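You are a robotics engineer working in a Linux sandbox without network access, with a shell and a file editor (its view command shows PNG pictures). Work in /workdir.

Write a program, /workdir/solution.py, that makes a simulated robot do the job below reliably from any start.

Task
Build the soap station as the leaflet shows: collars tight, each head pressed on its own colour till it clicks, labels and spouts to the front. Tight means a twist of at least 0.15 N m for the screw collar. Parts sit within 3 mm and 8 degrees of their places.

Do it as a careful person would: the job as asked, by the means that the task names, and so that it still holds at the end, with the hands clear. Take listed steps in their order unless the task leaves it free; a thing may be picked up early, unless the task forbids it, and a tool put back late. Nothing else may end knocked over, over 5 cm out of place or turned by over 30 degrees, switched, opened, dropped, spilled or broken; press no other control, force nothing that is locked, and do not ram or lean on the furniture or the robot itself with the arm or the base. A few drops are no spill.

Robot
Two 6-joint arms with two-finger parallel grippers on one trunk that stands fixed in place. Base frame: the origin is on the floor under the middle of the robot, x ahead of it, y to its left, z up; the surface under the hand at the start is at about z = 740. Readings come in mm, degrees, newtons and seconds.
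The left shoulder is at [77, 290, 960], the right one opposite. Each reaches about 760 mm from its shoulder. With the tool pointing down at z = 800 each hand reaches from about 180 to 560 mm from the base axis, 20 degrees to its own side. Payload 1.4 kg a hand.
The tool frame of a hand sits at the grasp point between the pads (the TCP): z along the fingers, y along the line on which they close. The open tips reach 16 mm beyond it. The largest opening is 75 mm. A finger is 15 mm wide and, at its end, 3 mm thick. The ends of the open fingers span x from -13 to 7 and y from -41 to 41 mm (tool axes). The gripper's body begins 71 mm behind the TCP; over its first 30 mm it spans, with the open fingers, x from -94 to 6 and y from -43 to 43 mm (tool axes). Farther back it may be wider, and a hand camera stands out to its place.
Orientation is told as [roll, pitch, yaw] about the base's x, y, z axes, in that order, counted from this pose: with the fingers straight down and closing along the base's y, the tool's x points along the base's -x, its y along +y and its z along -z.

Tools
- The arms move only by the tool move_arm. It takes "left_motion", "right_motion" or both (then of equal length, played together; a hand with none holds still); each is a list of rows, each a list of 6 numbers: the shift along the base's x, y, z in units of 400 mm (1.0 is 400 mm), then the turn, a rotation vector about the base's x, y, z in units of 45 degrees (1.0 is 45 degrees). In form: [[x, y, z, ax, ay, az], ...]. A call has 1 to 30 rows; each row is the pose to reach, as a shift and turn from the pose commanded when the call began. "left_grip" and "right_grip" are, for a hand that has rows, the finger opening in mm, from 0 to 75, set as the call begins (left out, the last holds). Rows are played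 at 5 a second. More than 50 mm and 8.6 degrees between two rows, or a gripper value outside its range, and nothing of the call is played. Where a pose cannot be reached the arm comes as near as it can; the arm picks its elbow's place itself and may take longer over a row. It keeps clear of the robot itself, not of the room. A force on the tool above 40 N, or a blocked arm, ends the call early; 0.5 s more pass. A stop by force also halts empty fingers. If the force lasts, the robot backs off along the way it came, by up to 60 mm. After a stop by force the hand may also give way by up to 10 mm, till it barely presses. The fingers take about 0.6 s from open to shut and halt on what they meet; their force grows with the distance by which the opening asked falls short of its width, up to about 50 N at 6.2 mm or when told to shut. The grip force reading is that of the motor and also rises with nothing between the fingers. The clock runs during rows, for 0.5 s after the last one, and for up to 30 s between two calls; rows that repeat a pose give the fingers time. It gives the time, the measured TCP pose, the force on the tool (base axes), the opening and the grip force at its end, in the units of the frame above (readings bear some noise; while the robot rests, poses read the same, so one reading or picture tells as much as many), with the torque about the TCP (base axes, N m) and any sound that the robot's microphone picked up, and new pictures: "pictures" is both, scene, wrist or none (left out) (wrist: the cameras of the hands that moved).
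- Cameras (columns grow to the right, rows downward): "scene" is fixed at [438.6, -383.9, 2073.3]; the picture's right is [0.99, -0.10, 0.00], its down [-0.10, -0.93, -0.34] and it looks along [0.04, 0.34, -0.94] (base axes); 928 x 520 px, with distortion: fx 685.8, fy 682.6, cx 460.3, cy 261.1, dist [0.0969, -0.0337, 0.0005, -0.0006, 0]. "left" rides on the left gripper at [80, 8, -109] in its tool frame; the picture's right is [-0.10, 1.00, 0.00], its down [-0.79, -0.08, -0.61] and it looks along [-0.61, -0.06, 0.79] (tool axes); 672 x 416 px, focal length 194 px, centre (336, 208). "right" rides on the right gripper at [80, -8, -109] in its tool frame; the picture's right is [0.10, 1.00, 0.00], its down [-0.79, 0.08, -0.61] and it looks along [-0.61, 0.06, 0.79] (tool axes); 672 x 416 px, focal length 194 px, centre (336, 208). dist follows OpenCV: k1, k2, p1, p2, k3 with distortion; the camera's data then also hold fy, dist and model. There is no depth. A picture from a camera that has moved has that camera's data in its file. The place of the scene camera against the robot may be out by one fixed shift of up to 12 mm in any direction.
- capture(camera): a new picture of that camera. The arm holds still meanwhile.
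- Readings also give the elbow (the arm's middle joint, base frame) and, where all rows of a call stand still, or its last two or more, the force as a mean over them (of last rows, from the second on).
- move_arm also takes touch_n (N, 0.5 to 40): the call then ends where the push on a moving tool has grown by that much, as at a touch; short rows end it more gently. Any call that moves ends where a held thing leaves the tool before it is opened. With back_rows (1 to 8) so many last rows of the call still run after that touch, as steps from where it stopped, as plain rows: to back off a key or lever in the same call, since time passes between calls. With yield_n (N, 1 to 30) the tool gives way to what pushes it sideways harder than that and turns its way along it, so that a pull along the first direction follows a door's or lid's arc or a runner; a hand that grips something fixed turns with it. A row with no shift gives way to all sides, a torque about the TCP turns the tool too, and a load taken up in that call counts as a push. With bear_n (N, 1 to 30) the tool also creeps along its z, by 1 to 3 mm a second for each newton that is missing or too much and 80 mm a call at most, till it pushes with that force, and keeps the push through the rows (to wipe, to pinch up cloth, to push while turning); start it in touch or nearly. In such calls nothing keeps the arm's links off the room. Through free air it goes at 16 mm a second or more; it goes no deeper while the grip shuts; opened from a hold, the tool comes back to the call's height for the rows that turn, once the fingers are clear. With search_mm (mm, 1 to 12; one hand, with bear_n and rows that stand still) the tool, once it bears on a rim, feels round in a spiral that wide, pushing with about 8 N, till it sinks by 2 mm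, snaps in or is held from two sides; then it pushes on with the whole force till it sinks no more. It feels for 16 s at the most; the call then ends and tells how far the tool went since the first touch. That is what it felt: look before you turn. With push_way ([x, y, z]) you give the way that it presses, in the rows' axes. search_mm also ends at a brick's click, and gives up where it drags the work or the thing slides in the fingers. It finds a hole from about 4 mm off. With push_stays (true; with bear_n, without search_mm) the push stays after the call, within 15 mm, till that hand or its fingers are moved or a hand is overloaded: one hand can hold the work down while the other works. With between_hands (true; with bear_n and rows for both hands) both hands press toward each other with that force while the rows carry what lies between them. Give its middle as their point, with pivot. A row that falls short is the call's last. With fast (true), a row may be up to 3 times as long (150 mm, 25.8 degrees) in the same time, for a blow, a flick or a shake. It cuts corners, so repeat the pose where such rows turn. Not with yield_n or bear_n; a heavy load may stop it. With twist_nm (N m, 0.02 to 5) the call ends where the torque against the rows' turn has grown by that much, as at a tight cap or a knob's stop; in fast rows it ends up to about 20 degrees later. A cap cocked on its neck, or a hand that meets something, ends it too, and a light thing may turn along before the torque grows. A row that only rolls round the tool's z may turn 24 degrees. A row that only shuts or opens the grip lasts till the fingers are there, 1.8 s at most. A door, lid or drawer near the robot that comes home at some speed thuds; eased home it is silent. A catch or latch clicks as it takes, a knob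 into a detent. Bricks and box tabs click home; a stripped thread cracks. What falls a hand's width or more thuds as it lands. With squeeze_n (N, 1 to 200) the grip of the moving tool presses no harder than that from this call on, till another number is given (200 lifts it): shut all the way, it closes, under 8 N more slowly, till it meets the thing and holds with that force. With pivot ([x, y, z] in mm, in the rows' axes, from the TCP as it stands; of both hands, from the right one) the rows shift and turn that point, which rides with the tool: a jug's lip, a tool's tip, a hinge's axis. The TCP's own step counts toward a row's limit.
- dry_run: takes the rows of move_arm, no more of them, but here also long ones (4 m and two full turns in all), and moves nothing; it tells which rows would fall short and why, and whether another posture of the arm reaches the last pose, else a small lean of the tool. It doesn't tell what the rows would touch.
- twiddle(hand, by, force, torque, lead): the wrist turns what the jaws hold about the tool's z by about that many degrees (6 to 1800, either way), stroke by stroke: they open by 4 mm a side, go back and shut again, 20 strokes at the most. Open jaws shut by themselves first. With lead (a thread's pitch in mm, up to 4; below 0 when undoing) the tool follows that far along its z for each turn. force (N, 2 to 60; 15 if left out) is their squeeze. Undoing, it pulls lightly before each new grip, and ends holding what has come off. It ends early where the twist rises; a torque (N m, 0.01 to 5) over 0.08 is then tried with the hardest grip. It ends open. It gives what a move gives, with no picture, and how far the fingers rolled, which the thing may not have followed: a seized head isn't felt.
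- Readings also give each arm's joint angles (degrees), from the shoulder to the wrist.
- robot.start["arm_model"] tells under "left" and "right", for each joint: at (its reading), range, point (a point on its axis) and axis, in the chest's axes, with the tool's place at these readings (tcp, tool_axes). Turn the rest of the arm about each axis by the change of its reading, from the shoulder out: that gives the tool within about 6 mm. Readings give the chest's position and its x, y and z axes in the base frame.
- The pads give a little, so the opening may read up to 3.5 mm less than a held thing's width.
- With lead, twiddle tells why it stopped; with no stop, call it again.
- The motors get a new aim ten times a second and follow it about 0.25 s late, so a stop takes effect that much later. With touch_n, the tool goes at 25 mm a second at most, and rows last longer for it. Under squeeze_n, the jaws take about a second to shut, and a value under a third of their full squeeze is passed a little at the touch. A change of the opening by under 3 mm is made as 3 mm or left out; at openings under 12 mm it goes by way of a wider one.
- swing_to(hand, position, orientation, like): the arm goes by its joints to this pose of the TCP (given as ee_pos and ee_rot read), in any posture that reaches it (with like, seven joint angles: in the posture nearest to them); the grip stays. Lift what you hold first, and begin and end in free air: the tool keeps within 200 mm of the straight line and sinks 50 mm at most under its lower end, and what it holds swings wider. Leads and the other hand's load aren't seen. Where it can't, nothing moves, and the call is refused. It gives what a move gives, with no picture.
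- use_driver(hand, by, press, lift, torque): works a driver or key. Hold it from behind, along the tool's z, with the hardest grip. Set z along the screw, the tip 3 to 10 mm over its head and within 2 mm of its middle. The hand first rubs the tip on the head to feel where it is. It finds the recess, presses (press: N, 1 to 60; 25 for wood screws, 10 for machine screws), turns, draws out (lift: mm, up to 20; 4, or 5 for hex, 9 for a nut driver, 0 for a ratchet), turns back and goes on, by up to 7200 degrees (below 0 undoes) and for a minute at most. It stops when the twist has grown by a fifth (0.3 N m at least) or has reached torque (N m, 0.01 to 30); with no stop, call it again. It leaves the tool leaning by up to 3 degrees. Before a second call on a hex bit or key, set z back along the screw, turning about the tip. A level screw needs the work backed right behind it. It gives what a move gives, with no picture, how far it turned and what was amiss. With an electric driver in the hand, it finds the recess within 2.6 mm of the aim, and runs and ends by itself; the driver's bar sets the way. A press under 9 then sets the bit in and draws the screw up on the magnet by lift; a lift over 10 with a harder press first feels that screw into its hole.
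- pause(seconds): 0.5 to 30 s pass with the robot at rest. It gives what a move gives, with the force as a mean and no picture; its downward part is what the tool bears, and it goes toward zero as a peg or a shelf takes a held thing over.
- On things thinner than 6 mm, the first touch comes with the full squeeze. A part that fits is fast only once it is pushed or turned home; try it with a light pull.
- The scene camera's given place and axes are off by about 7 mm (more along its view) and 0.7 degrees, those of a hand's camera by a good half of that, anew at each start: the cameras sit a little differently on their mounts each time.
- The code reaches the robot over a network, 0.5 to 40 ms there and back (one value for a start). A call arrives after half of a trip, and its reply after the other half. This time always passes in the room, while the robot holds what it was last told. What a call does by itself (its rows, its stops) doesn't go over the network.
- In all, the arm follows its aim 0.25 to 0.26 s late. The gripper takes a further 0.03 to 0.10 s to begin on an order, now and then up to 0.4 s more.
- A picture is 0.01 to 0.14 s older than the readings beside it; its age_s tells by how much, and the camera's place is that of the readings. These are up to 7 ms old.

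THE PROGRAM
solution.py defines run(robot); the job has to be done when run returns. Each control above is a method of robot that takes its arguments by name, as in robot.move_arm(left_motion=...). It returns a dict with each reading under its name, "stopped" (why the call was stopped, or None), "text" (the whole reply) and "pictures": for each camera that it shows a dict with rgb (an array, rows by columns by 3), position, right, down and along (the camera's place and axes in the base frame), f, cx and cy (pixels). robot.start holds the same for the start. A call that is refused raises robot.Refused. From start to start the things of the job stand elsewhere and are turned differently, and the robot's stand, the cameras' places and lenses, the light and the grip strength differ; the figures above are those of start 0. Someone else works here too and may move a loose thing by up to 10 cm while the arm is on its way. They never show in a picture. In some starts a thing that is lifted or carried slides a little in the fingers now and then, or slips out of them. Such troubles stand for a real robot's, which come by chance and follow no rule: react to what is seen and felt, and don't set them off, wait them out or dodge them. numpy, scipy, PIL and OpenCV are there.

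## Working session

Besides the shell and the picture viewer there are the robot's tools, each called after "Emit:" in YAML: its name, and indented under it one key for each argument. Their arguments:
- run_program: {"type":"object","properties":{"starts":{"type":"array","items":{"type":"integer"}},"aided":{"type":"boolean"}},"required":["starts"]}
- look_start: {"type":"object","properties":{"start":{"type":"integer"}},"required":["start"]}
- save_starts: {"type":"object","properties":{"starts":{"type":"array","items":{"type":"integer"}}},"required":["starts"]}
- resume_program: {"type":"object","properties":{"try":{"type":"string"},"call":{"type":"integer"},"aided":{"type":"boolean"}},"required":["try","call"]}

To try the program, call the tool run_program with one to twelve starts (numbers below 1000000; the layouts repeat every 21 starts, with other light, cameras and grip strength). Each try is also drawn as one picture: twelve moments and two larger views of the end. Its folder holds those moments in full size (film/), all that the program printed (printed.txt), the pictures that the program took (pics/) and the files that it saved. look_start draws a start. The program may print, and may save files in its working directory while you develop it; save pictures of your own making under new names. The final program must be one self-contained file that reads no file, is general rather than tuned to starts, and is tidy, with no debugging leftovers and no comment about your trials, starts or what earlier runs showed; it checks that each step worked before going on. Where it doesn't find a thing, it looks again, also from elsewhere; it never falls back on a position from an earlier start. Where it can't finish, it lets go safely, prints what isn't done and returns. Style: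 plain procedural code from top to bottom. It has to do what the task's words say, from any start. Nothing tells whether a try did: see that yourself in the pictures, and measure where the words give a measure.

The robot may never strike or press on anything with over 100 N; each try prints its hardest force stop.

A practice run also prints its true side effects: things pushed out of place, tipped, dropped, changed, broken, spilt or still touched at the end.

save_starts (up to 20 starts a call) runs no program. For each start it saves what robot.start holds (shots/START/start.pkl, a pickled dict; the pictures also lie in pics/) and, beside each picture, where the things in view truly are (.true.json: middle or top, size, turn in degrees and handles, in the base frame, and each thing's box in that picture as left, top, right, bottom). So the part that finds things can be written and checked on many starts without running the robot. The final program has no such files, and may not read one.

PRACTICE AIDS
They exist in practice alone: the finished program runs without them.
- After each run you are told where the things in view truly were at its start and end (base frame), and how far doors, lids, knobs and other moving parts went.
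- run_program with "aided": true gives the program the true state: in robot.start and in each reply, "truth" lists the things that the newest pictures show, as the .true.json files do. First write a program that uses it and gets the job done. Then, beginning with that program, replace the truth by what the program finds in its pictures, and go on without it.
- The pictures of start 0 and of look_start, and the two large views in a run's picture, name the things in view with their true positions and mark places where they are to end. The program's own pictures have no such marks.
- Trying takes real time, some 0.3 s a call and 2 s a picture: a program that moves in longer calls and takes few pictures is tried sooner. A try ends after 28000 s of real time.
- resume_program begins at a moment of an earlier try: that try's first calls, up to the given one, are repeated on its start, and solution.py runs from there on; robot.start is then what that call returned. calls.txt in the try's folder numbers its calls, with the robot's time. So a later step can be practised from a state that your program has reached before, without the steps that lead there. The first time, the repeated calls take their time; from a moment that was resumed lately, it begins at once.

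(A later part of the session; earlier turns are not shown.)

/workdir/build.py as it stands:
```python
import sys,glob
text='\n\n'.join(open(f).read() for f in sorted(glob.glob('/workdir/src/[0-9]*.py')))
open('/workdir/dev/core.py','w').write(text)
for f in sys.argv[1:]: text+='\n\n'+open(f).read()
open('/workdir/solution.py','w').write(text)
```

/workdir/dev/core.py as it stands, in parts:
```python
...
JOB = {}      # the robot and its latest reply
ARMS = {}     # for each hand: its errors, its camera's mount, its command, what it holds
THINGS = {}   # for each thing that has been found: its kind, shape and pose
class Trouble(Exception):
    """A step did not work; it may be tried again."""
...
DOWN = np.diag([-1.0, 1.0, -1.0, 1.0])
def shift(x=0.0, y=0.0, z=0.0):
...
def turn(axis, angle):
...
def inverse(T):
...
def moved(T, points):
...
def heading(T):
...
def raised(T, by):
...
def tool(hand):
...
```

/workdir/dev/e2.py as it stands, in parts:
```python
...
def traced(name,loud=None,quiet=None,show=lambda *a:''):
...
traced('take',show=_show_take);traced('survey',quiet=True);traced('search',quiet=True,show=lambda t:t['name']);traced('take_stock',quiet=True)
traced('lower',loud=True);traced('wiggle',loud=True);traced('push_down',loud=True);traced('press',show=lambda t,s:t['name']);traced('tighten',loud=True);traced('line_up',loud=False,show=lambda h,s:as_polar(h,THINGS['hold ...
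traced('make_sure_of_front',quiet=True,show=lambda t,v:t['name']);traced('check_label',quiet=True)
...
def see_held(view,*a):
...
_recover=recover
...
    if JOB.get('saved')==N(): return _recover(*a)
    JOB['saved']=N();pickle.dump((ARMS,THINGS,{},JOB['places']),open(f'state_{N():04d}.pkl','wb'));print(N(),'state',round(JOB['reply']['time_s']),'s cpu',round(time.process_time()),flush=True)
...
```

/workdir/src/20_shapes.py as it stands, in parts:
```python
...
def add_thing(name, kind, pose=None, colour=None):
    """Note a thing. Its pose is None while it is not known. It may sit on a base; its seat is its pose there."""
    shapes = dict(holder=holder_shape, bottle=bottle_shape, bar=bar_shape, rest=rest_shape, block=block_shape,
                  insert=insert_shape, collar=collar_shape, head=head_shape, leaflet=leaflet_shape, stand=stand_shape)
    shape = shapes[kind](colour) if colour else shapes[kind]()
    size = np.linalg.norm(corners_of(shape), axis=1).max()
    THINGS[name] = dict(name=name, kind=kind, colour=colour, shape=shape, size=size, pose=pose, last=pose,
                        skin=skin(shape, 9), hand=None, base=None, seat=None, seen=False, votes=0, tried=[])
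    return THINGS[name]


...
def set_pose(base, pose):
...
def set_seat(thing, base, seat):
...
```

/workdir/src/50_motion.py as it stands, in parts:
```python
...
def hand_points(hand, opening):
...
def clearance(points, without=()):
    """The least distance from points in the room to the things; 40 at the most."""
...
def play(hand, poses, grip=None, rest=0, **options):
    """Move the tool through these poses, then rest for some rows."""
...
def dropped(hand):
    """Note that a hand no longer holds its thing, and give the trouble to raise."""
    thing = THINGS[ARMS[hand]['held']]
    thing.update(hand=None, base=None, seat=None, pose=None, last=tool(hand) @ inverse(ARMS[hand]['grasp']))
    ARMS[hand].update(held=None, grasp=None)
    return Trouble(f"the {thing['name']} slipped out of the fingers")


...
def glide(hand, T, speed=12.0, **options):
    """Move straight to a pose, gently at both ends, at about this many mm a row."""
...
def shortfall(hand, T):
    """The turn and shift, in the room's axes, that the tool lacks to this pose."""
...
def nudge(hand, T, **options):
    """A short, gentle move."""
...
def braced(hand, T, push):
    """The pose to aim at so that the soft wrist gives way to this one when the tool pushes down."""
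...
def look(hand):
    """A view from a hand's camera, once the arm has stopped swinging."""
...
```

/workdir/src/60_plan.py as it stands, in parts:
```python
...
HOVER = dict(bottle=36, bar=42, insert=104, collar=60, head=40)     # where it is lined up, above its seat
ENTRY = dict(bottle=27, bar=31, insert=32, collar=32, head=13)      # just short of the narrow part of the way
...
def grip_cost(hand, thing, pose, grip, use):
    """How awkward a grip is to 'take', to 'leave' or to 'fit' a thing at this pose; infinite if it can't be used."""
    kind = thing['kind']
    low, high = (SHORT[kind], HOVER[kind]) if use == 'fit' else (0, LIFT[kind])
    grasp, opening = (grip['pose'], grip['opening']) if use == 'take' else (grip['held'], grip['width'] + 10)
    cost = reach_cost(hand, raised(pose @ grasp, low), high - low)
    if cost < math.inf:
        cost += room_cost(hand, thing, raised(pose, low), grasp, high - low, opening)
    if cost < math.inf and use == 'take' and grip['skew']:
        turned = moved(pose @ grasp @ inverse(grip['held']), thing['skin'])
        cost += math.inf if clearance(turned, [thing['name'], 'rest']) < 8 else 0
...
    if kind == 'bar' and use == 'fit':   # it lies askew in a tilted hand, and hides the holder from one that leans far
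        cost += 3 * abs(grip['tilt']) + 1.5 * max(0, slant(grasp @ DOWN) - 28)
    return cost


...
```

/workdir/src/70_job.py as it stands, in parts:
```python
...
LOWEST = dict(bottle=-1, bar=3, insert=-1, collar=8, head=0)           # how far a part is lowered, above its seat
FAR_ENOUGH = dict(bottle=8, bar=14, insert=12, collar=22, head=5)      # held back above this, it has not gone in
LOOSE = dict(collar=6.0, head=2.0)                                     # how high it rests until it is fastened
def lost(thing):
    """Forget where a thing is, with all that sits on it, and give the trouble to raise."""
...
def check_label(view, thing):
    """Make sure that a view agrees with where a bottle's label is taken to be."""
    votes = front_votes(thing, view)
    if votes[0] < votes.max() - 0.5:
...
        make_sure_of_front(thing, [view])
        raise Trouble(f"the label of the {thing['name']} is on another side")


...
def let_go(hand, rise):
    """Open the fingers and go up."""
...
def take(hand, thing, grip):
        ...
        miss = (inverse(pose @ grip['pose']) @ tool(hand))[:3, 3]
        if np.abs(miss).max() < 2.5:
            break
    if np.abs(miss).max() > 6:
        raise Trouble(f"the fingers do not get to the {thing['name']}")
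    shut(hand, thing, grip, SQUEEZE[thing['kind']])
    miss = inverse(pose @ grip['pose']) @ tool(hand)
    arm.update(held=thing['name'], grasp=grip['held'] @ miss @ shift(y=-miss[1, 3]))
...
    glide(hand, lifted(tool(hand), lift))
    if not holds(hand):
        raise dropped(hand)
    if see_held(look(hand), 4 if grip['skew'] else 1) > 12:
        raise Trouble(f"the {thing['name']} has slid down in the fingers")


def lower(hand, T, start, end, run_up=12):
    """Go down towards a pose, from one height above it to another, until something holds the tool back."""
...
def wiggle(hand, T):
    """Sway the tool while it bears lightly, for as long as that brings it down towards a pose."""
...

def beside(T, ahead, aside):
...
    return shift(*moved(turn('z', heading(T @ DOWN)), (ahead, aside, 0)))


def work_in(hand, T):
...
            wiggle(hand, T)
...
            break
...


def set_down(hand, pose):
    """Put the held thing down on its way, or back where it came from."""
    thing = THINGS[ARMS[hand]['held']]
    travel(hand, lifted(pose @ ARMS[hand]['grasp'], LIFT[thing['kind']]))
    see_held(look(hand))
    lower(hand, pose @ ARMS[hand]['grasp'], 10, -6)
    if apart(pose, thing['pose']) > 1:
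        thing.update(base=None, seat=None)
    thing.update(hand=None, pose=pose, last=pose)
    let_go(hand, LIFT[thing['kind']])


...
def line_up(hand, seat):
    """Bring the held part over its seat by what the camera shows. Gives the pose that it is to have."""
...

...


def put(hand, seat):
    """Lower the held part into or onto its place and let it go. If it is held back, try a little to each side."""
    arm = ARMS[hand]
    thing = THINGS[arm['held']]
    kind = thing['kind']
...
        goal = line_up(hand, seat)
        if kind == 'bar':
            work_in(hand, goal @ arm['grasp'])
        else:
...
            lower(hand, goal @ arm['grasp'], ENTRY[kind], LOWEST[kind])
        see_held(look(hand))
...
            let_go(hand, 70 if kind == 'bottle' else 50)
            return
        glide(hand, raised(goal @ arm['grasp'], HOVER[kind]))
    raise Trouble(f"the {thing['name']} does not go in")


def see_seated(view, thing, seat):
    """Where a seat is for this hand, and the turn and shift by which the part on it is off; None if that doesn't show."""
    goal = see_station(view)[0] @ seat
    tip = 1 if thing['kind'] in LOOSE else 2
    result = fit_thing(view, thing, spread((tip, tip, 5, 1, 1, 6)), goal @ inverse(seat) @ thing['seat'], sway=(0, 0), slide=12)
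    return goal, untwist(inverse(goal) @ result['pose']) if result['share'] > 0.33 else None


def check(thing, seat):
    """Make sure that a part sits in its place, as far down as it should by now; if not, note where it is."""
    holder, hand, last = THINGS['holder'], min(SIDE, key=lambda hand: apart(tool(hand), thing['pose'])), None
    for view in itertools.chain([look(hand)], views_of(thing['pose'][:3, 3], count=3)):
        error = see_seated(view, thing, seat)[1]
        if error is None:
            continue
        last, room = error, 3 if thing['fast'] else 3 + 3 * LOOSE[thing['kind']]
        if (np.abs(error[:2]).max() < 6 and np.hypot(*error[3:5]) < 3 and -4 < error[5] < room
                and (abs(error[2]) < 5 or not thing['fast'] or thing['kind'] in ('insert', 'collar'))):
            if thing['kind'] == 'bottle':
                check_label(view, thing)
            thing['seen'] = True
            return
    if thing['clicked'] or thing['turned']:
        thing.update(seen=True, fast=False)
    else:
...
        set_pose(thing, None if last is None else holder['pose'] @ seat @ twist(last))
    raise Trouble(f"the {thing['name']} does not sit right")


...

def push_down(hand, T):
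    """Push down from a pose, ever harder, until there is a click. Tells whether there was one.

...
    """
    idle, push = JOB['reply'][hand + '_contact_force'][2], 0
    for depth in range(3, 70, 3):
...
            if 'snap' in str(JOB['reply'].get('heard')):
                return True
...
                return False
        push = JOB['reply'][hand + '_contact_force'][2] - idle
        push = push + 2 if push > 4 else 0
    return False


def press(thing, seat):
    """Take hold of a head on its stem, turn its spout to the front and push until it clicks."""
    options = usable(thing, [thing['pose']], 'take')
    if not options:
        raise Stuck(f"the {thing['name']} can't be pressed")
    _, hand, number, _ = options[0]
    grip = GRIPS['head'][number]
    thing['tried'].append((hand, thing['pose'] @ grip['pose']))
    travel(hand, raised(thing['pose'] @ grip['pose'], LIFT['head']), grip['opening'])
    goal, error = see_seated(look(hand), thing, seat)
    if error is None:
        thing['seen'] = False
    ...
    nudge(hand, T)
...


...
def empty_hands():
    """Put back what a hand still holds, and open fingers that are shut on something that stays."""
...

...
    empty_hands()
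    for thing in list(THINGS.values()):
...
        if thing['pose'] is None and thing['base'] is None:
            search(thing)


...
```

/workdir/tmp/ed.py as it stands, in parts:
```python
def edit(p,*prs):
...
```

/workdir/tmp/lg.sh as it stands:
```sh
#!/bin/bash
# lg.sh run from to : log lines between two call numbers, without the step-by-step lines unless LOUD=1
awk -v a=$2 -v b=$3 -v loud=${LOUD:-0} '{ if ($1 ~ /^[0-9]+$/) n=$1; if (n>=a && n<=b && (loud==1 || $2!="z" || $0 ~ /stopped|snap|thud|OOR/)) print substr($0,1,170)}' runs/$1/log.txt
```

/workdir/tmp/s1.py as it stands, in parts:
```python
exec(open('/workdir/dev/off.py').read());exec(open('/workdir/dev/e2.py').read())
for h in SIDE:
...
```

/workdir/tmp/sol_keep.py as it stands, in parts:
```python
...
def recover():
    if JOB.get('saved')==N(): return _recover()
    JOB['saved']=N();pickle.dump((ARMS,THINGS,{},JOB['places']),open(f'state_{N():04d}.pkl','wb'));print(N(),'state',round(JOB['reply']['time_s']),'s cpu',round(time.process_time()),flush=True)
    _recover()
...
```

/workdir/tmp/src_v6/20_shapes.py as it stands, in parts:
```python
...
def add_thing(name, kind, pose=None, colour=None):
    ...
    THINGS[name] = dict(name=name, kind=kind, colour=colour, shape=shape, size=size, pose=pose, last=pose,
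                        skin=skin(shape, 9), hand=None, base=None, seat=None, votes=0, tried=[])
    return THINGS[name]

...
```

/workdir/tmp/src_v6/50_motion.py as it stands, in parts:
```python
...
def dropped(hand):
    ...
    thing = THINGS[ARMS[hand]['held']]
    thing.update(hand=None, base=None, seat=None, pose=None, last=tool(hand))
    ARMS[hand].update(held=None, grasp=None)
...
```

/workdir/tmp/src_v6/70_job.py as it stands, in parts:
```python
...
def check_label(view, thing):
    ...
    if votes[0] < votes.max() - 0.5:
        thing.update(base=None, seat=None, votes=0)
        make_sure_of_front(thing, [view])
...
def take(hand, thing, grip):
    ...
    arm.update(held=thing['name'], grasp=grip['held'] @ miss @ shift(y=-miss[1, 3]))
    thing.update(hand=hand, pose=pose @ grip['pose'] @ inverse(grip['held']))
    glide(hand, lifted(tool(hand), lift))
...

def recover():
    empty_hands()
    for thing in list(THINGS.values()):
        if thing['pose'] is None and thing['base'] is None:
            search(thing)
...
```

```bash
cd /workdir; cat > tmp/e.py <<'E'
exec(open('tmp/ed.py').read())
s=open('src/70_job.py').read()
a=s.index('def work_in(');b=s.index('def set_down(')
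s=s[:a]+'''def beside(T, ahead, aside):
    """A level shift, ahead and aside as a tool with this pose points."""
    return shift(*moved(turn('z', heading(T @ DOWN)), (ahead, aside, 0)))


def work_in(hand, T):
    """Lower the bar, whose holes have little play. While it is held back, lift it a little and come down again nearby."""
    start, run_up = ENTRY['bar'], 12
    for offset in ((0, 0), (-1.5, 0), (0, 1.5), (0, -1.5), (1.5, 0), (-2, 2), (-2, -2), (2, 2), (2, -2)):
        lower(hand, beside(T, *offset) @ T, start, LOWEST['bar'], run_up)
        if -shortfall(hand, T)[5] < 21:   # it is past the necks
            wiggle(hand, T)
        if -shortfall(hand, T)[5] < 11:
            break
        start, run_up = 3 - shortfall(hand, T)[5], 6


'''+s[b:]
a=s.index('def put(');b=s.index('def see_seated(')
s=s[:a]+'''def note_in_place(thing, seat):
    """Take a part to be in its seat, as yet unchecked and unfastened."""
    thing.update(hand=None, seen=False, fast=thing['kind'] not in LOOSE, clicked=False, turned=0, tried=[])
    set_seat(thing, THINGS['holder'], raised(seat, LOOSE.get(thing['kind'], 0)))


def put(hand, seat):
    """Lower the held part into or onto its place and let it go. If it is held back, try a little to each side."""
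    arm = ARMS[hand]
    thing = THINGS[arm['held']]
    kind = thing['kind']
    for offset in ((0, 0), (2, 0), (-2, 0), (0, 0), (0, 2), (0, -2)):
        goal = line_up(hand, seat)
        if kind == 'bar':
            work_in(hand, goal @ arm['grasp'])
        else:
            goal = beside(goal @ arm['grasp'], *offset) @ goal
            lower(hand, goal @ arm['grasp'], ENTRY[kind], LOWEST[kind])
        see_held(look(hand))
        ends = [(x, 0, 0) for x in ((-122, 122) if kind == 'bar' else (0,))]
        if moved(inverse(goal) @ tool(hand) @ inverse(arm['grasp']), ends)[:, 2].max() < FAR_ENOUGH[kind]:
            note_in_place(thing, seat)
            let_go(hand, 70 if kind == 'bottle' else 50)
            return
        glide(hand, raised(goal @ arm['grasp'], HOVER[kind]))
    raise Trouble(f"the {thing['name']} does not go in")


'''+s[b:]
a=s.index('def push_down(');b=s.index('def press(')
s=s[:a]+'''def push_down(hand, T):
    """Push down from a pose, ever harder, until there is a click. Tells whether there was one.

    A head does not click while it sits askew, so under a hard push it is rocked to and fro.
    """
    idle, push = JOB['reply'][hand + '_contact_force'][2], 0
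    for depth in range(3, 70, 3):
        for rock in (0, 3, 6, 9, 3, -3, -6, -9, -3) if idle + push > 30 else (0,):
            rocked = T @ shift(z=8) @ turn('y', rock) @ shift(z=-8)
            stopped = nudge(hand, braced(hand, raised(rocked, -depth), push), may_stop=True)
            if 'snap' in str(JOB['reply'].get('heard')):
                return True
            if stopped or np.linalg.norm(shortfall(hand, rocked)[3:5]) > 14:
                return False
        push = JOB['reply'][hand + '_contact_force'][2] - idle
        push = push + 2 if push > 4 else 0
    return False


'''+s[b:]
open('src/70_job.py','w').write(s)
edit('src/70_job.py',
('''def recover():
    empty_hands()
    for thing in list(THINGS.values()):
''','''def recover(kind, seat):
    """Empty the hands and find what is lost. A part that was let go right over its seat may well have gone in."""
    empty_hands()
    for thing in list(THINGS.values()):
        if (thing['kind'] == kind and thing['base'] is None and not thing['seen']
                and math.dist(thing['last'][:2, 3], (THINGS['holder']['last'] @ seat)[:2, 3]) < 15):
            note_in_place(thing, seat)
'''),
('            recover()\n','            recover(kind, seat)\n'),
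("        thing.update(base=None, seat=None)\n        set_pose(thing, None if last","        thing.update(base=None, seat=None, seen=True)\n        set_pose(thing, None if last"),
("    thing.update(hand=hand, pose=pose @ grip['pose'] @ inverse(grip['held']))","    thing.update(hand=hand, seen=False, pose=pose @ grip['pose'] @ inverse(grip['held']))"),
("thing.update(base=None, seat=None, votes=0)","thing.update(base=None, seat=None, seen=True, votes=0)"))
edit('src/50_motion.py',("pose=None, last=tool(hand))","pose=None, last=tool(hand) @ inverse(ARMS[hand]['grasp']))"))
edit('src/20_shapes.py',("hand=None, base=None, seat=None, votes=0, tried=[])","hand=None, base=None, seat=None, seen=False, votes=0, tried=[])"))
edit('src/60_plan.py',("    if kind == 'bar' and use == 'fit':","""    if cost < math.inf and use == 'take' and kind == 'bar':   # the shut fingers must not catch a bottle below it
        least = clearance(moved(pose @ grip['held'], hand_points(hand, grip['width'])), ['bar', 'rest'])
        cost += math.inf if least < 3 else 2 * max(0, 8 - least) ** 2
    if kind == 'bar' and use == 'fit':"""))
edit('dev/e2.py',("def recover():","def recover(*a):"),("return _recover()","return _recover(*a)"),("    _recover()\n","    _recover(*a)\n"),("traced('lower',loud=True);","traced('lower',loud=True);traced('wiggle',loud=True);"))
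E
python tmp/e.py; grep -n "'last'" src/*.py | cut -c1-170; grep -n "seen" src/70_job.py | cut -c1-150
```

```text
src/20_shapes.py:192:        thing['last'] = thing['last'] if pose is None else thing['pose']
src/40_find.py:137:            if thing['kind'] in ('holder', 'block') and thing['last'] is not None:
src/40_find.py:138:                guess = turned_like(guess, thing['last'])
src/55_survey.py:106:    if thing['last'] is not None:
src/55_survey.py:107:        views += views_of((*thing['last'][:2, 3], TABLE + 20), count=3)
src/55_survey.py:108:        find(thing, views, 9, centre=thing['last'][:2, 3], reach=250)
src/60_plan.py:160:    known = np.array([other['last'][:2, 3] for other in THINGS.values() if other['kind'] not in ('stand', 'leaflet')])
src/70_job.py:435:                and math.dist(thing['last'][:2, 3], (THINGS['holder']['last'] @ seat)[:2, 3]) < 15):
30:        thing.update(base=None, seat=None, seen=True, votes=0)
118:    thing.update(hand=hand, seen=False, pose=pose @ grip['pose'] @ inverse(grip['held']))
242:    thing.update(hand=None, seen=False, fast=thing['kind'] not in LOOSE, clicked=False, turned=0, tried=[])
288:            thing['seen'] = True
291:        thing.update(seen=True, fast=False)
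293:        thing.update(base=None, seat=None, seen=True)
348:                thing.update(seen=False, fast=True)
392:        thing['seen'] = False
404:    thing.update(seen=False, fast=True)
434:        if (thing['kind'] == kind and thing['base'] is None and not thing['seen']
468:            elif not thing['seen']:
```

```bash
cd /workdir; grep -H -E "slipped|slid down|no longer|thud" runs/02[3-9]*/log.txt runs/03*/log.txt runs/0[23]*/printed.txt 2>/dev/null | sed 's/runs\///; s/  */ /g' | cut -c1-140 | awk '!s[$0]++' | head -50; rm -f tmp/resume.json; python build.py dev/aid.py dev/e1.py dev/e2.py
```

```text
027_start68/log.txt:Trouble: the holder is no longer where it was
027_start68/log.txt:Trouble: the bar is no longer where it was
027_start73/log.txt:Trouble: the holder is no longer where it was
027_start77/log.txt:Trouble: the holder is no longer where it was
027_start77/log.txt:Trouble: the bar is no longer where it was
027_start81/log.txt:Trouble: the bar is no longer where it was
027_start81/log.txt:Trouble: the holder is no longer where it was
030_start102/log.txt:Trouble: the teal head is no longer where it was
030_start84/log.txt:Trouble: the teal head is no longer where it was
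030_start94/log.txt:Trouble: the teal bottle is no longer where it was
030_start94/log.txt:Trouble: the bar is no longer where it was
032_start106/log.txt:Trouble: the bar is no longer where it was
032_start111/log.txt:Trouble: the orange bottle is no longer where it was
032_start111/log.txt:Trouble: the bar is no longer where it was
032_start111/log.txt:Trouble: the holder is no longer where it was
032_start117/log.txt:Trouble: the bar is no longer where it was
033_start135/log.txt:Trouble: the holder is no longer where it was
033_start135/log.txt:Trouble: the orange bottle slipped out of the fingers
033_start138/log.txt:Trouble: the collar 3 is no longer where it was
033_start141/log.txt:Trouble: the holder is no longer where it was
033_start142/log.txt:Trouble: the holder is no longer where it was
033_start143/log.txt:Trouble: the purple bottle is no longer where it was
033_start143/log.txt:Trouble: the purple bottle slipped out of the fingers
033_start143/log.txt:Trouble: the holder is no longer where it was
033_start146/log.txt:Trouble: the holder is no longer where it was
037_start153/log.txt:Trouble: the teal bottle has slid down in the fingers
037_start153/log.txt:Trouble: the collar 1 is no longer where it was
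039_start210/log.txt:Trouble: the bar is no longer where it was
039_start210/log.txt:Trouble: the holder is no longer where it was
023_start16/printed.txt:Trouble: the teal head is no longer where it was
023_start9/printed.txt:Trouble: the teal head is no longer where it was
027_start68/printed.txt:145 Trouble: the holder is no longer where it was
027_start68/printed.txt:168 Trouble: the bar is no longer where it was
027_start73/printed.txt:189 Trouble: the holder is no longer where it was
027_start77/printed.txt:178 Trouble: the holder is no longer where it was
027_start77/printed.txt:238 Trouble: the bar is no longer where it was
027_start81/printed.txt:79 Trouble: the bar is no longer where it was
027_start81/printed.txt:149 Trouble: the bar is no longer where it was
027_start81/printed.txt:206 Trouble: the holder is no longer where it was
030_start102/printed.txt:568 Trouble: the teal head is no longer where it was
030_start84/printed.txt:530 Trouble: the teal head is no longer where it was
030_start94/printed.txt:168 Trouble: the teal bottle is no longer where it was
030_start94/printed.txt:400 Trouble: the bar is no longer where it was
030_start94/printed.txt:446 Trouble: the bar is no longer where it was
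032_start106/printed.txt:173 Trouble: the bar is no longer where it was
032_start106/printed.txt:225 Trouble: the bar is no longer where it was
032_start111/printed.txt:101 Trouble: the orange bottle is no longer where it was
032_start111/printed.txt:176 Trouble: the bar is no longer where it was
032_start111/printed.txt:222 Trouble: the bar is no longer where it was
032_start111/printed.txt:354 Trouble: the holder is no longer where it was
```

Emit:
run_program:
  starts: [210,231,234,241]
  aided: true

```text
start 210: the program ran to its end; ended at 1374 s after 905 calls; force stops 0; side effects: none; picture: runs/045_start210/film.png
truly, at the start (base frame, mm): soap station holder middle [449.0, -71.0, 799.0], turned -24.0 degrees; locking bar middle [515.0, 106.0, 757.0], turned -63.0 degrees; soap bottle middle [257.0, 40.0, 799.0], turned 91.0 degrees; pump insert middle [710.0, 16.0, 808.0], turned -53.0 degrees; lotion bottle middle [513.0, 379.0, 799.0], turned 16.0 degrees; pump insert middle [746.0, -32.0, 808.0], turned -53.0 degrees; gel bottle middle [370.0, 293.0, 799.0], turned -35.0 degrees; pump insert middle [782.0, -80.0, 808.0], turned -53.0 degrees; screw collar middle [618.0, -55.0, 749.0], turned -68.0 degrees; pump head middle [327.0, 171.0, 749.0], turned -34.0 degrees; screw collar middle [588.0, -227.0, 749.0], turned -47.0 degrees; pump head middle [197.0, 196.0, 749.0], turned -69.0 degrees; screw collar middle [676.0, -220.0, 749.0], turned 29.0 degrees; pump head middle [181.0, 409.0, 749.0], turned 135.0 degrees; bar rest middle [515.0, 106.0, 746.0], turned -63.0 degrees
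truly, at the end (base frame, mm): soap station holder middle [449.0, -71.0, 799.0], turned -24.0 degrees; locking bar middle [450.0, -70.0, 848.0], turned -24.0 degrees; soap bottle middle [381.0, -40.0, 811.0], turned -25.0 degrees; pump insert middle [517.0, -101.0, 838.0], turned -75.0 degrees; lotion bottle middle [449.0, -70.0, 811.0], turned -24.0 degrees; pump insert middle [450.0, -70.0, 838.0], turned -49.0 degrees; gel bottle middle [517.0, -101.0, 811.0], turned -23.0 degrees; pump insert middle [381.0, -41.0, 838.0], turned -74.0 degrees; screw collar middle [381.0, -40.0, 867.0], turned -75.0 degrees; pump head middle [375.0, -52.0, 901.0], turned -24.0 degrees; screw collar middle [517.0, -101.0, 867.0], turned -46.0 degrees; pump head middle [444.0, -82.0, 901.0], turned -25.0 degrees; screw collar middle [449.0, -70.0, 867.0], turned 21.0 degrees; pump head middle [512.0, -113.0, 901.0], turned -25.0 degrees; kitchen roll middle [410.0, 834.0, 855.0], turned -45.0 degrees
905 905 END 1374 s; fitted 13

start 231: the program ran to its end; ended at 1466 s after 959 calls; force stops 0; side effects: none; picture: runs/045_start231/film.png
truly, at the start (base frame, mm): soap station holder middle [449.0, -71.0, 799.0], turned -24.0 degrees; locking bar middle [515.0, 106.0, 757.0], turned -63.0 degrees; soap bottle middle [257.0, 40.0, 799.0], turned 91.0 degrees; pump insert middle [710.0, 16.0, 808.0], turned -53.0 degrees; lotion bottle middle [513.0, 379.0, 799.0], turned 16.0 degrees; pump insert middle [746.0, -32.0, 808.0], turned -53.0 degrees; gel bottle middle [370.0, 293.0, 799.0], turned -35.0 degrees; pump insert middle [782.0, -80.0, 808.0], turned -53.0 degrees; screw collar middle [618.0, -55.0, 749.0], turned -68.0 degrees; pump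 head middle [327.0, 171.0, 749.0], turned -34.0 degrees; screw collar middle [588.0, -227.0, 749.0], turned -47.0 degrees; pump head middle [197.0, 196.0, 749.0], turned -69.0 degrees; screw collar middle [676.0, -220.0, 749.0], turned 29.0 degrees; pump head middle [181.0, 409.0, 749.0], turned 135.0 degrees; bar rest middle [515.0, 106.0, 746.0], turned -63.0 degrees
truly, at the end (base frame, mm): soap station holder middle [435.0, -134.0, 799.0], turned -29.0 degrees; locking bar middle [435.0, -134.0, 848.0], turned -29.0 degrees; soap bottle middle [369.0, -98.0, 811.0], turned -29.0 degrees; pump insert middle [501.0, -169.0, 838.0], turned -84.0 degrees; lotion bottle middle [435.0, -134.0, 811.0], turned -29.0 degrees; pump insert middle [435.0, -134.0, 838.0], turned -20.0 degrees; gel bottle middle [501.0, -169.0, 811.0], turned -29.0 degrees; pump insert middle [369.0, -98.0, 838.0], turned -78.0 degrees; screw collar middle [501.0, -169.0, 867.0], turned -85.0 degrees; pump head middle [363.0, -110.0, 901.0], turned -29.0 degrees; screw collar middle [435.0, -134.0, 867.0], turned -36.0 degrees; pump head middle [429.0, -146.0, 901.0], turned -29.0 degrees; screw collar middle [369.0, -98.0, 867.0], turned 21.0 degrees; pump head middle [492.0, -179.0, 901.0], turned -43.0 degrees
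75 Trouble: the holder is no longer where it was
959 959 END 1466 s; fitted 13

start 234: the program ran to its end; ended at 1746 s after 1109 calls; force stops 2, the hardest at 41 N; side effects: none; picture: runs/045_start234/film.png
truly, at the start (base frame, mm): soap station holder middle [439.0, -32.0, 799.0], turned 72.0 degrees; locking bar middle [570.0, -50.0, 757.0], turned -90.0 degrees; soap bottle middle [595.0, 186.0, 799.0], turned -100.0 degrees; pump insert middle [640.0, -260.0, 808.0], turned -102.0 degrees; lotion bottle middle [651.0, 54.0, 799.0], turned 68.0 degrees; pump insert middle [628.0, -319.0, 808.0], turned -102.0 degrees; gel bottle middle [239.0, 215.0, 799.0], turned -109.0 degrees; pump insert middle [616.0, -377.0, 808.0], turned -102.0 degrees; screw collar middle [372.0, -231.0, 749.0], turned 165.0 degrees; pump head middle [467.0, 152.0, 749.0], turned -103.0 degrees; screw collar middle [467.0, -300.0, 749.0], turned -83.0 degrees; pump head middle [512.0, 222.0, 749.0], turned -105.0 degrees; screw collar middle [361.0, -325.0, 749.0], turned -77.0 degrees; pump head middle [382.0, 312.0, 749.0], turned 141.0 degrees
truly, at the end (base frame, mm): soap station holder middle [342.0, -39.0, 799.0], turned 71.0 degrees; locking bar middle [342.0, -38.0, 848.0], turned -109.0 degrees; soap bottle middle [318.0, -110.0, 811.0], turned 71.0 degrees; pump insert middle [317.0, -110.0, 838.0], turned -100.0 degrees; lotion bottle middle [341.0, -39.0, 811.0], turned 71.0 degrees; pump insert middle [342.0, -39.0, 838.0], turned -99.0 degrees; gel bottle middle [367.0, 31.0, 811.0], turned 71.0 degrees; pump insert middle [367.0, 31.0, 838.0], turned -99.0 degrees; screw collar middle [318.0, -110.0, 867.0], turned 175.0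 degrees; pump head middle [330.0, -115.0, 901.0], turned 71.0 degrees; screw collar middle [367.0, 31.0, 867.0], turned -98.0 degrees; pump head middle [354.0, -43.0, 901.0], turned 71.0 degrees; screw collar middle [341.0, -39.0, 867.0], turned -97.0 degrees; pump head middle [379.0, 27.0, 901.0], turned 71.0 degrees; pump holder middle [628.0, -319.0, 790.0], turned -102.0 degrees
80 Trouble: the teal bottle slipped out of the fingers
155 Trouble: the left hand was stopped: stopped in row 4 (left hand): the force on the tool passed its limit at 41 N (the readings are from after the stop); the commanded pose is now the measured one
160 Trouble: the left hand was stopped: stopped in row 8 (left hand): the force on the tool passed its limit at 40 N (the readings are from after the stop); the commanded pose is now the measured one
187 Trouble: the holder is no longer where it was
1109 1109 END 1746 s; fitted 13

start 241: the program ran to its end; ended at 1350 s after 879 calls; force stops 0; side effects: none; picture: runs/045_start241/film.png
truly, at the start (base frame, mm): soap station holder middle [473.0, 62.0, 799.0], turned -88.0 degrees; locking bar middle [619.0, 35.0, 757.0], turned -93.0 degrees; soap bottle middle [322.0, -3.0, 799.0], turned -157.0 degrees; pump insert middle [551.0, -181.0, 808.0], turned -60.0 degrees; lotion bottle middle [546.0, 469.0, 799.0], turned 7.0 degrees; pump insert middle [581.0, -232.0, 808.0], turned -60.0 degrees; gel bottle middle [679.0, 370.0, 799.0], turned 58.0 degrees; pump insert middle [612.0, -284.0, 808.0], turned -60.0 degrees; screw collar middle [365.0, -114.0, 749.0], turned -148.0 degrees; pump head middle [460.0, 256.0, 749.0], turned -72.0 degrees; screw collar middle [343.0, -265.0, 749.0], turned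 -173.0 degrees; pump head middle [328.0, 253.0, 749.0], turned -66.0 degrees; screw collar middle [474.0, -283.0, 749.0], turned -112.0 degrees; pump head middle [422.0, 442.0, 749.0], turned 86.0 degrees; pump holder middle [581.0, -232.0, 790.0], turned -60.0 degrees; bar rest middle [619.0, 35.0, 746.0], turned -93.0 degrees
truly, at the end (base frame, mm): soap station holder middle [473.0, 62.0, 799.0], turned -88.0 degrees; locking bar middle [474.0, 62.0, 848.0], turned -88.0 degrees; soap bottle middle [471.0, 137.0, 811.0], turned -89.0 degrees; lotion bottle middle [473.0, 63.0, 811.0], turned -88.0 degrees; pump insert middle [473.0, 63.0, 838.0], turned -56.0 degrees; gel bottle middle [475.0, -13.0, 811.0], turned -88.0 degrees; pump insert middle [471.0, 136.0, 838.0], turned -54.0 degrees; screw collar middle [471.0, 137.0, 867.0], turned -160.0 degrees; pump head middle [457.0, 136.0, 901.0], turned -89.0 degrees; screw collar middle [475.0, -13.0, 867.0], turned 174.0 degrees; pump head middle [460.0, 62.0, 901.0], turned -88.0 degrees; screw collar middle [473.0, 63.0, 867.0], turned -120.0 degrees; pump head middle [462.0, -14.0, 901.0], turned -89.0 degrees; pump holder middle [581.0, -232.0, 790.0], turned -60.0 degrees
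879 879 END 1350 s; fitted 13
```

```bash
cd /workdir; grep -n -E "take .* head|press|push_down" runs/045_start231/log.txt | cut -c1-140; a=$(grep -E "press teal" runs/045_start231/log.txt | head -1 | cut -d' ' -f1); LOUD=1 tmp/lg.sh 045_start231 $((a-6)) $((a+60)) | cut -c1-150 | head -75
```

```text
678:728 take left teal head w27 [ 40.5 151.9 762.9 -25.3 -20.    0. ] in thing [-119.5  -20.     0. ]
704:759 take right teal head w27 [ 46.7 492.6 763.  -16.7  20.    0. ] in thing [60.5 20.   0. ]
741:796 press teal head
745:806 push_down 
762:821 take left orange head w27 [-32.2 183.2 762.7  68.5 -30.    0. ] in thing [104.3 -30.    0. ]
821:875 press orange head
825:887 push_down 
843:902 take right purple head w27 [ 60.  553.  763.   -4.5  20.    0. ] in thing [90.5 20.   0. ]
880:936 press purple head
884:946 push_down 
      790 z 175.6 lag [0.7 1.3 1. ] yaw 15 F [1.8, 1.2, 4.3] Mz 0.01 op 25.8   
    792 TRUE pump head on holder [ 71.3 -13.1] foot 155.0 yaw -14 tilt 2
    792 fit teal head 1 0.23 32 [ 0.1 -0.   1.2 -0.2 -0.   0.3]
    HELD z 154.1 sunk 0
792 let_go 
794 state 1240 s cpu 83
794 check 
    796 TRUE pump head on holder [ 71.3 -13.1] foot 155.0 yaw -14 tilt 2
    796 fit holder 12 0.37 737 [ 0.6 -0.2  0.3 -0.4  4.3  0.2]
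    796 fit teal head 1 0.52 48 [-0.  -0.  -4.3  0.4  0.4  1.1]
796 state 1241 s cpu 83
796 press teal head
    799 TRUE pump head on holder [ 71.3 -13.1] foot 155.0 yaw -14 tilt 2
    799 fit holder 12 0.42 944 [ 0.2 -0.2  0.  -0.   2.5  0.9]
    799 fit teal head 1 0.5 45 [-0.3 -0.1  0.4  0.2  0.5 -0.1]
806 push_down 
      807 z 177.9 lag [-0.5  0.4  2.7] yaw 45 F [5.6, 1.3, 7.8] Mz 0.01 op 25.8   
      808 z 176.7 lag [3.2 2.2 5. ] yaw 45 F [-6.9, -1.5, 5.5] Mz 0.0 op 25.8   
      809 z 175.4 lag [-0.1  0.1  6.3] yaw 45 F [1.1, 0.8, 13.2] Mz -0.02 op 25.8   
      810 z 173.5 lag [6.2 4.  8.2] yaw 45 F [-5.4, -1.1, 10.7] Mz -0.07 op 25.8   
      811 z 172.6 lag [ 5.   3.4 10.1] yaw 45 F [-3.7, -1.5, 14.1] Mz 0.04 op 25.8   
      812 z 171.9 lag [ 6.9  3.9 12.6] yaw 45 F [-3.8, -0.9, 17.2] Mz 0.0 op 25.8   
      813 z 171.0 lag [ 8.3  4.4 14.9] yaw 45 F [-3.4, -0.8, 22.4] Mz -0.04 op 25.8   
      814 z 169.4 lag [ 9.7  6.5 16.6] yaw 45 F [-4.3, -1.6, 23.5] Mz -0.01 op 25.8   
      815 z 167.5 lag [ 9.5  5.7 17.6] yaw 45 F [-1.1, -0.8, 27.2] Mz 0.07 op 25.8  snap 
816 let_go 
818 state 1273 s cpu 84
818 check 
    820 TRUE pump head on holder [ 71.7 -11.7] foot 152.0 yaw -14 tilt 0
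    820 fit holder 12 0.43 924 [ 0.3 -0.3  0.4 -1.3  4.   0.7]
    820 fit teal head 1 0.47 45 [-0.2  0.2  1.7  0.3  0.5 -1. ]
820 state 1274 s cpu 84
821 take left orange head w27 [-32.2 183.2 762.7  68.5 -30.    0. ] in thing [104.3 -30.    0. ]
    825 TRUE pump head on holder [-368.1  173.2] foot 0.0 yaw -40 tilt 0
825 take_stock 
    825 fit orange head 1 0.78 47 [-0.1 -0.  -0.2 -1.3 -3.5  0.4]
    832 TRUE pump head on holder [-368.1  173.2] foot 0.0 yaw -40 tilt 0
    832 fit orange head 1 0.73 54 [ 0.   0.1  0.1 -0.6  0.4  0.2]
    836 TRUE pump head on holder [-340.9  186. ] foot 34.0 yaw -40 tilt 0
    836 fit orange head 1 0.79 37 [-0.7 -0.2  0.   0.5 -0.4 -0.1]
    HELD z 34.4 sunk 0.1
836 line_up [-49.  573.7 914.6 124.7 -29.5  -0.2]
    840 TRUE pump head on holder [  5.  -13.2] foot 195.0 yaw -1 tilt 0
    840 fit orange head 1 0.67 35 [ 0.3  0.1 -0.8  0.3  0.   0. ]
    HELD z 192.6 sunk -0.0
    840 fit holder 12 0.58 422 [-0.1  0.4  0.1 -5.1  0.2 -0.4]
    EST orange head [  4.4  -1.3 193. ] -1.3 ERR head [-1.1  1.4 -2.2] lean -30
    840 fit orange bottle 2 0.73 11 [-0.1  0.   0.  -0.2 -1.1  0. ]
841 lower 
      842 z 200.4 lag [ 0.2 -1.  -1.9] yaw 126 F [1.3, 0.4, -1.8] Mz 0.02 op 25.8   
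      843 z 197.0 lag [-0.4 -1.2 -2.3] yaw 126 F [-3.2, 2.5, -1.6] Mz -0.01 op 25.8   
      844 z 195.0 lag [ 0.1 -0.7 -1.3] yaw 126 F [4.9, -3.1, 0.7] Mz -0.03 op 25.8   
      845 z 191.4 lag [ 0.4  0.2 -1.9] yaw 126 F [5.7, -4.6, 0.8] Mz -0.02 op 25.8   
      846 z 189.6 lag [-0.1  0.8 -0.7] yaw 126 F [5.8, -5.5, 0.2] Mz -0.02 op 25.8   
      847 z 187.7 lag [-0.1 -0.7  0.4] yaw 126 F [3.8, -2.4, 1.4] Mz -0.03 op 25.8   
      848 z 185.1 lag [ 0.4 -0.6  1.1] yaw 126 F [1.6, -0.6, 0.2] Mz 0.04 op 25.8   
      849 z 185.1 lag [ 0.1 -1.4  4.4] yaw 126 F [4.8, -2.5, 3.0] Mz 0.0 op 25.8   
      850 z 184.6 lag [ 0.1 -2.9  7.1] yaw 126 F [-4.7, 4.1, 0.6] Mz -0.02 op 25.8   
      851 z 186.9 lag [ 0.7 -2.   3.4] yaw 126 F [-4.4, 3.5, -1.2] Mz -0.03 op 25.8   
    853 TRUE pump head on holder [ -3.4 -14.5] foot 164.0 yaw 1 tilt 1
    853 fit orange head 1 0.69 27 [-0.7 -0.2 -0.   0.1 -0.2 -0.4]
    HELD z 164.1 sunk 0.4
854 line_up [-49.  573.3 915.1 125.5 -29.   -0.2]
```

```bash
cd /workdir; tmp/lg.sh 045_start234 55 260 | grep -v -E "HELD|take_stock" | awk '!/ fit / || c[$1]++<2' | cut -c1-170 | head -70
```

```text
58 make_sure_of_front holder
58 make_sure_of_front purple bottle
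58 make_sure_of_front orange bottle
63 make_sure_of_front teal bottle
63 state 119 s cpu 27
64 take left teal bottle w48 [-26.  198.3 815.9  96.9  10.    0. ] in thing [-180.   10.    0.]
    68 TRUE gel bottle on holder [206.6 180.1] foot 0.0 yaw -180 tilt 0
    68 fit teal bottle 1 0.68 104 [-0.1  0.4 -0.1 -2.1  0.5 -5. ]
68 check_label 
    75 TRUE gel bottle on holder [206.6 180.1] foot 0.0 yaw -180 tilt 0
    75 fit teal bottle 1 0.46 133 [-0.1  0.2 -0.  -0.2 -0.1  0.3]
    79 TRUE gel bottle on holder [207.  179.1] foot 68.0 yaw -180 tilt 0
    79 fit teal bottle 1 0.52 111 [ 0.   0.5 -0.   0.   0.6  0.5]
79 line_up [-32.8 479.2 827.  -74.8   9.4  -0.1]
      80 z 138.4 lag [0. 0. 0.] yaw 40 F [-1.1, 1.5, -0.4] Mz 0.04 op 24.6 stopped in row 9 (left hand): the held thing left the tool; the commanded pose is now the measu
Trouble: the teal bottle slipped out of the fingers
80 state 149 s cpu 29
80 let_go 
82 search teal bottle
148 make_sure_of_front teal bottle
148 take left teal bottle w48 [-26.1 304.  815.5 -65.6 -20.    0. ] in thing [  0. -20.   0.]
    152 TRUE gel bottle on holder [191.8  78.7] foot 0.0 yaw -163 tilt 0
    152 fit teal bottle 1 0.56 82 [-0.1  0.2  0.1  0.2 -2.8 -2.8]
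152 check_label 
      155 z 102.2 lag [0. 0. 0.] yaw -65 F [-5.0, -0.9, 16.8] Mz -0.54 op 63.4 stopped in row 4 (left hand): the force on the tool passed its limit at 41 N (the readings 
Trouble: the left hand was stopped: stopped in row 4 (left hand): the force on the tool passed its limit at 41 N (the readings are from after the stop); the commanded pos
156 state 276 s cpu 35
156 take left teal bottle w48 [-26.1 304.  815.5 -65.6 -20.    0. ] in thing [  0. -20.   0.]
    159 TRUE gel bottle on holder [191.8  78.7] foot 0.0 yaw -163 tilt 0
    159 fit teal bottle 1 0.55 83 [-0.1  0.3  0.5 -1.2 -2.3 -3. ]
159 check_label 
      160 z 102.6 lag [0. 0. 0.] yaw -66 F [-2.0, 1.3, 0.9] Mz -0.01 op 63.8 stopped in row 8 (left hand): the force on the tool passed its limit at 40 N (the readings ar
Trouble: the left hand was stopped: stopped in row 8 (left hand): the force on the tool passed its limit at 40 N (the readings are from after the stop); the commanded pos
161 state 285 s cpu 37
161 take left teal bottle w24 [-25.1 303.2 851.9  83.4 -20.    0. ] in thing [149.7 -20.    0. ]
    165 TRUE gel bottle on holder [191.8  78.7] foot 0.0 yaw -163 tilt 0
    165 fit teal bottle 1 0.83 66 [-0.2 -0.   0.   1.7 -4.3 -2.5]
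165 check_label 
    172 TRUE gel bottle on holder [191.8  78.7] foot 0.0 yaw -163 tilt 0
    172 fit teal bottle 1 0.66 62 [ 0.2 -0.1 -0.1  1.5  0.6 -2.4]
    179 TRUE gel bottle on holder [190.2  80.3] foot 0.0 yaw -163 tilt 0
    179 fit teal bottle 1 0.69 59 [-0.2 -0.   0.   0.9 -1.4 -0.8]
    183 TRUE gel bottle on holder [189.3  76.8] foot 68.0 yaw -162 tilt 0
    183 fit teal bottle 1 0.72 56 [0.1 0.3 0.3 0.6 0.3 0.5]
183 line_up [ -33.2  478.6  865.9 -104.4  -21.2   -0.1]
    187 TRUE gel bottle on holder [119.8 -89.9] foot 47.0 yaw -1 tilt 12
    187 fit teal bottle 1 0.21 52 [-0.  -0.7 -3.4  3.9 -1.2  0.2]
    187 fit teal bottle 1 0.21 52 [-0.  -0.7 -3.4  3.9 -1.2  0.2]
Trouble: the holder is no longer where it was
187 state 326 s cpu 41
187 set_down 
    191 TRUE gel bottle on holder [189.9  81.2] foot 68.0 yaw -163 tilt 0
    191 fit teal bottle 1 0.48 97 [ 0.1  0.  -0.1 -0.2 -0.   0. ]
191 lower 
202 let_go 
204 search holder
```

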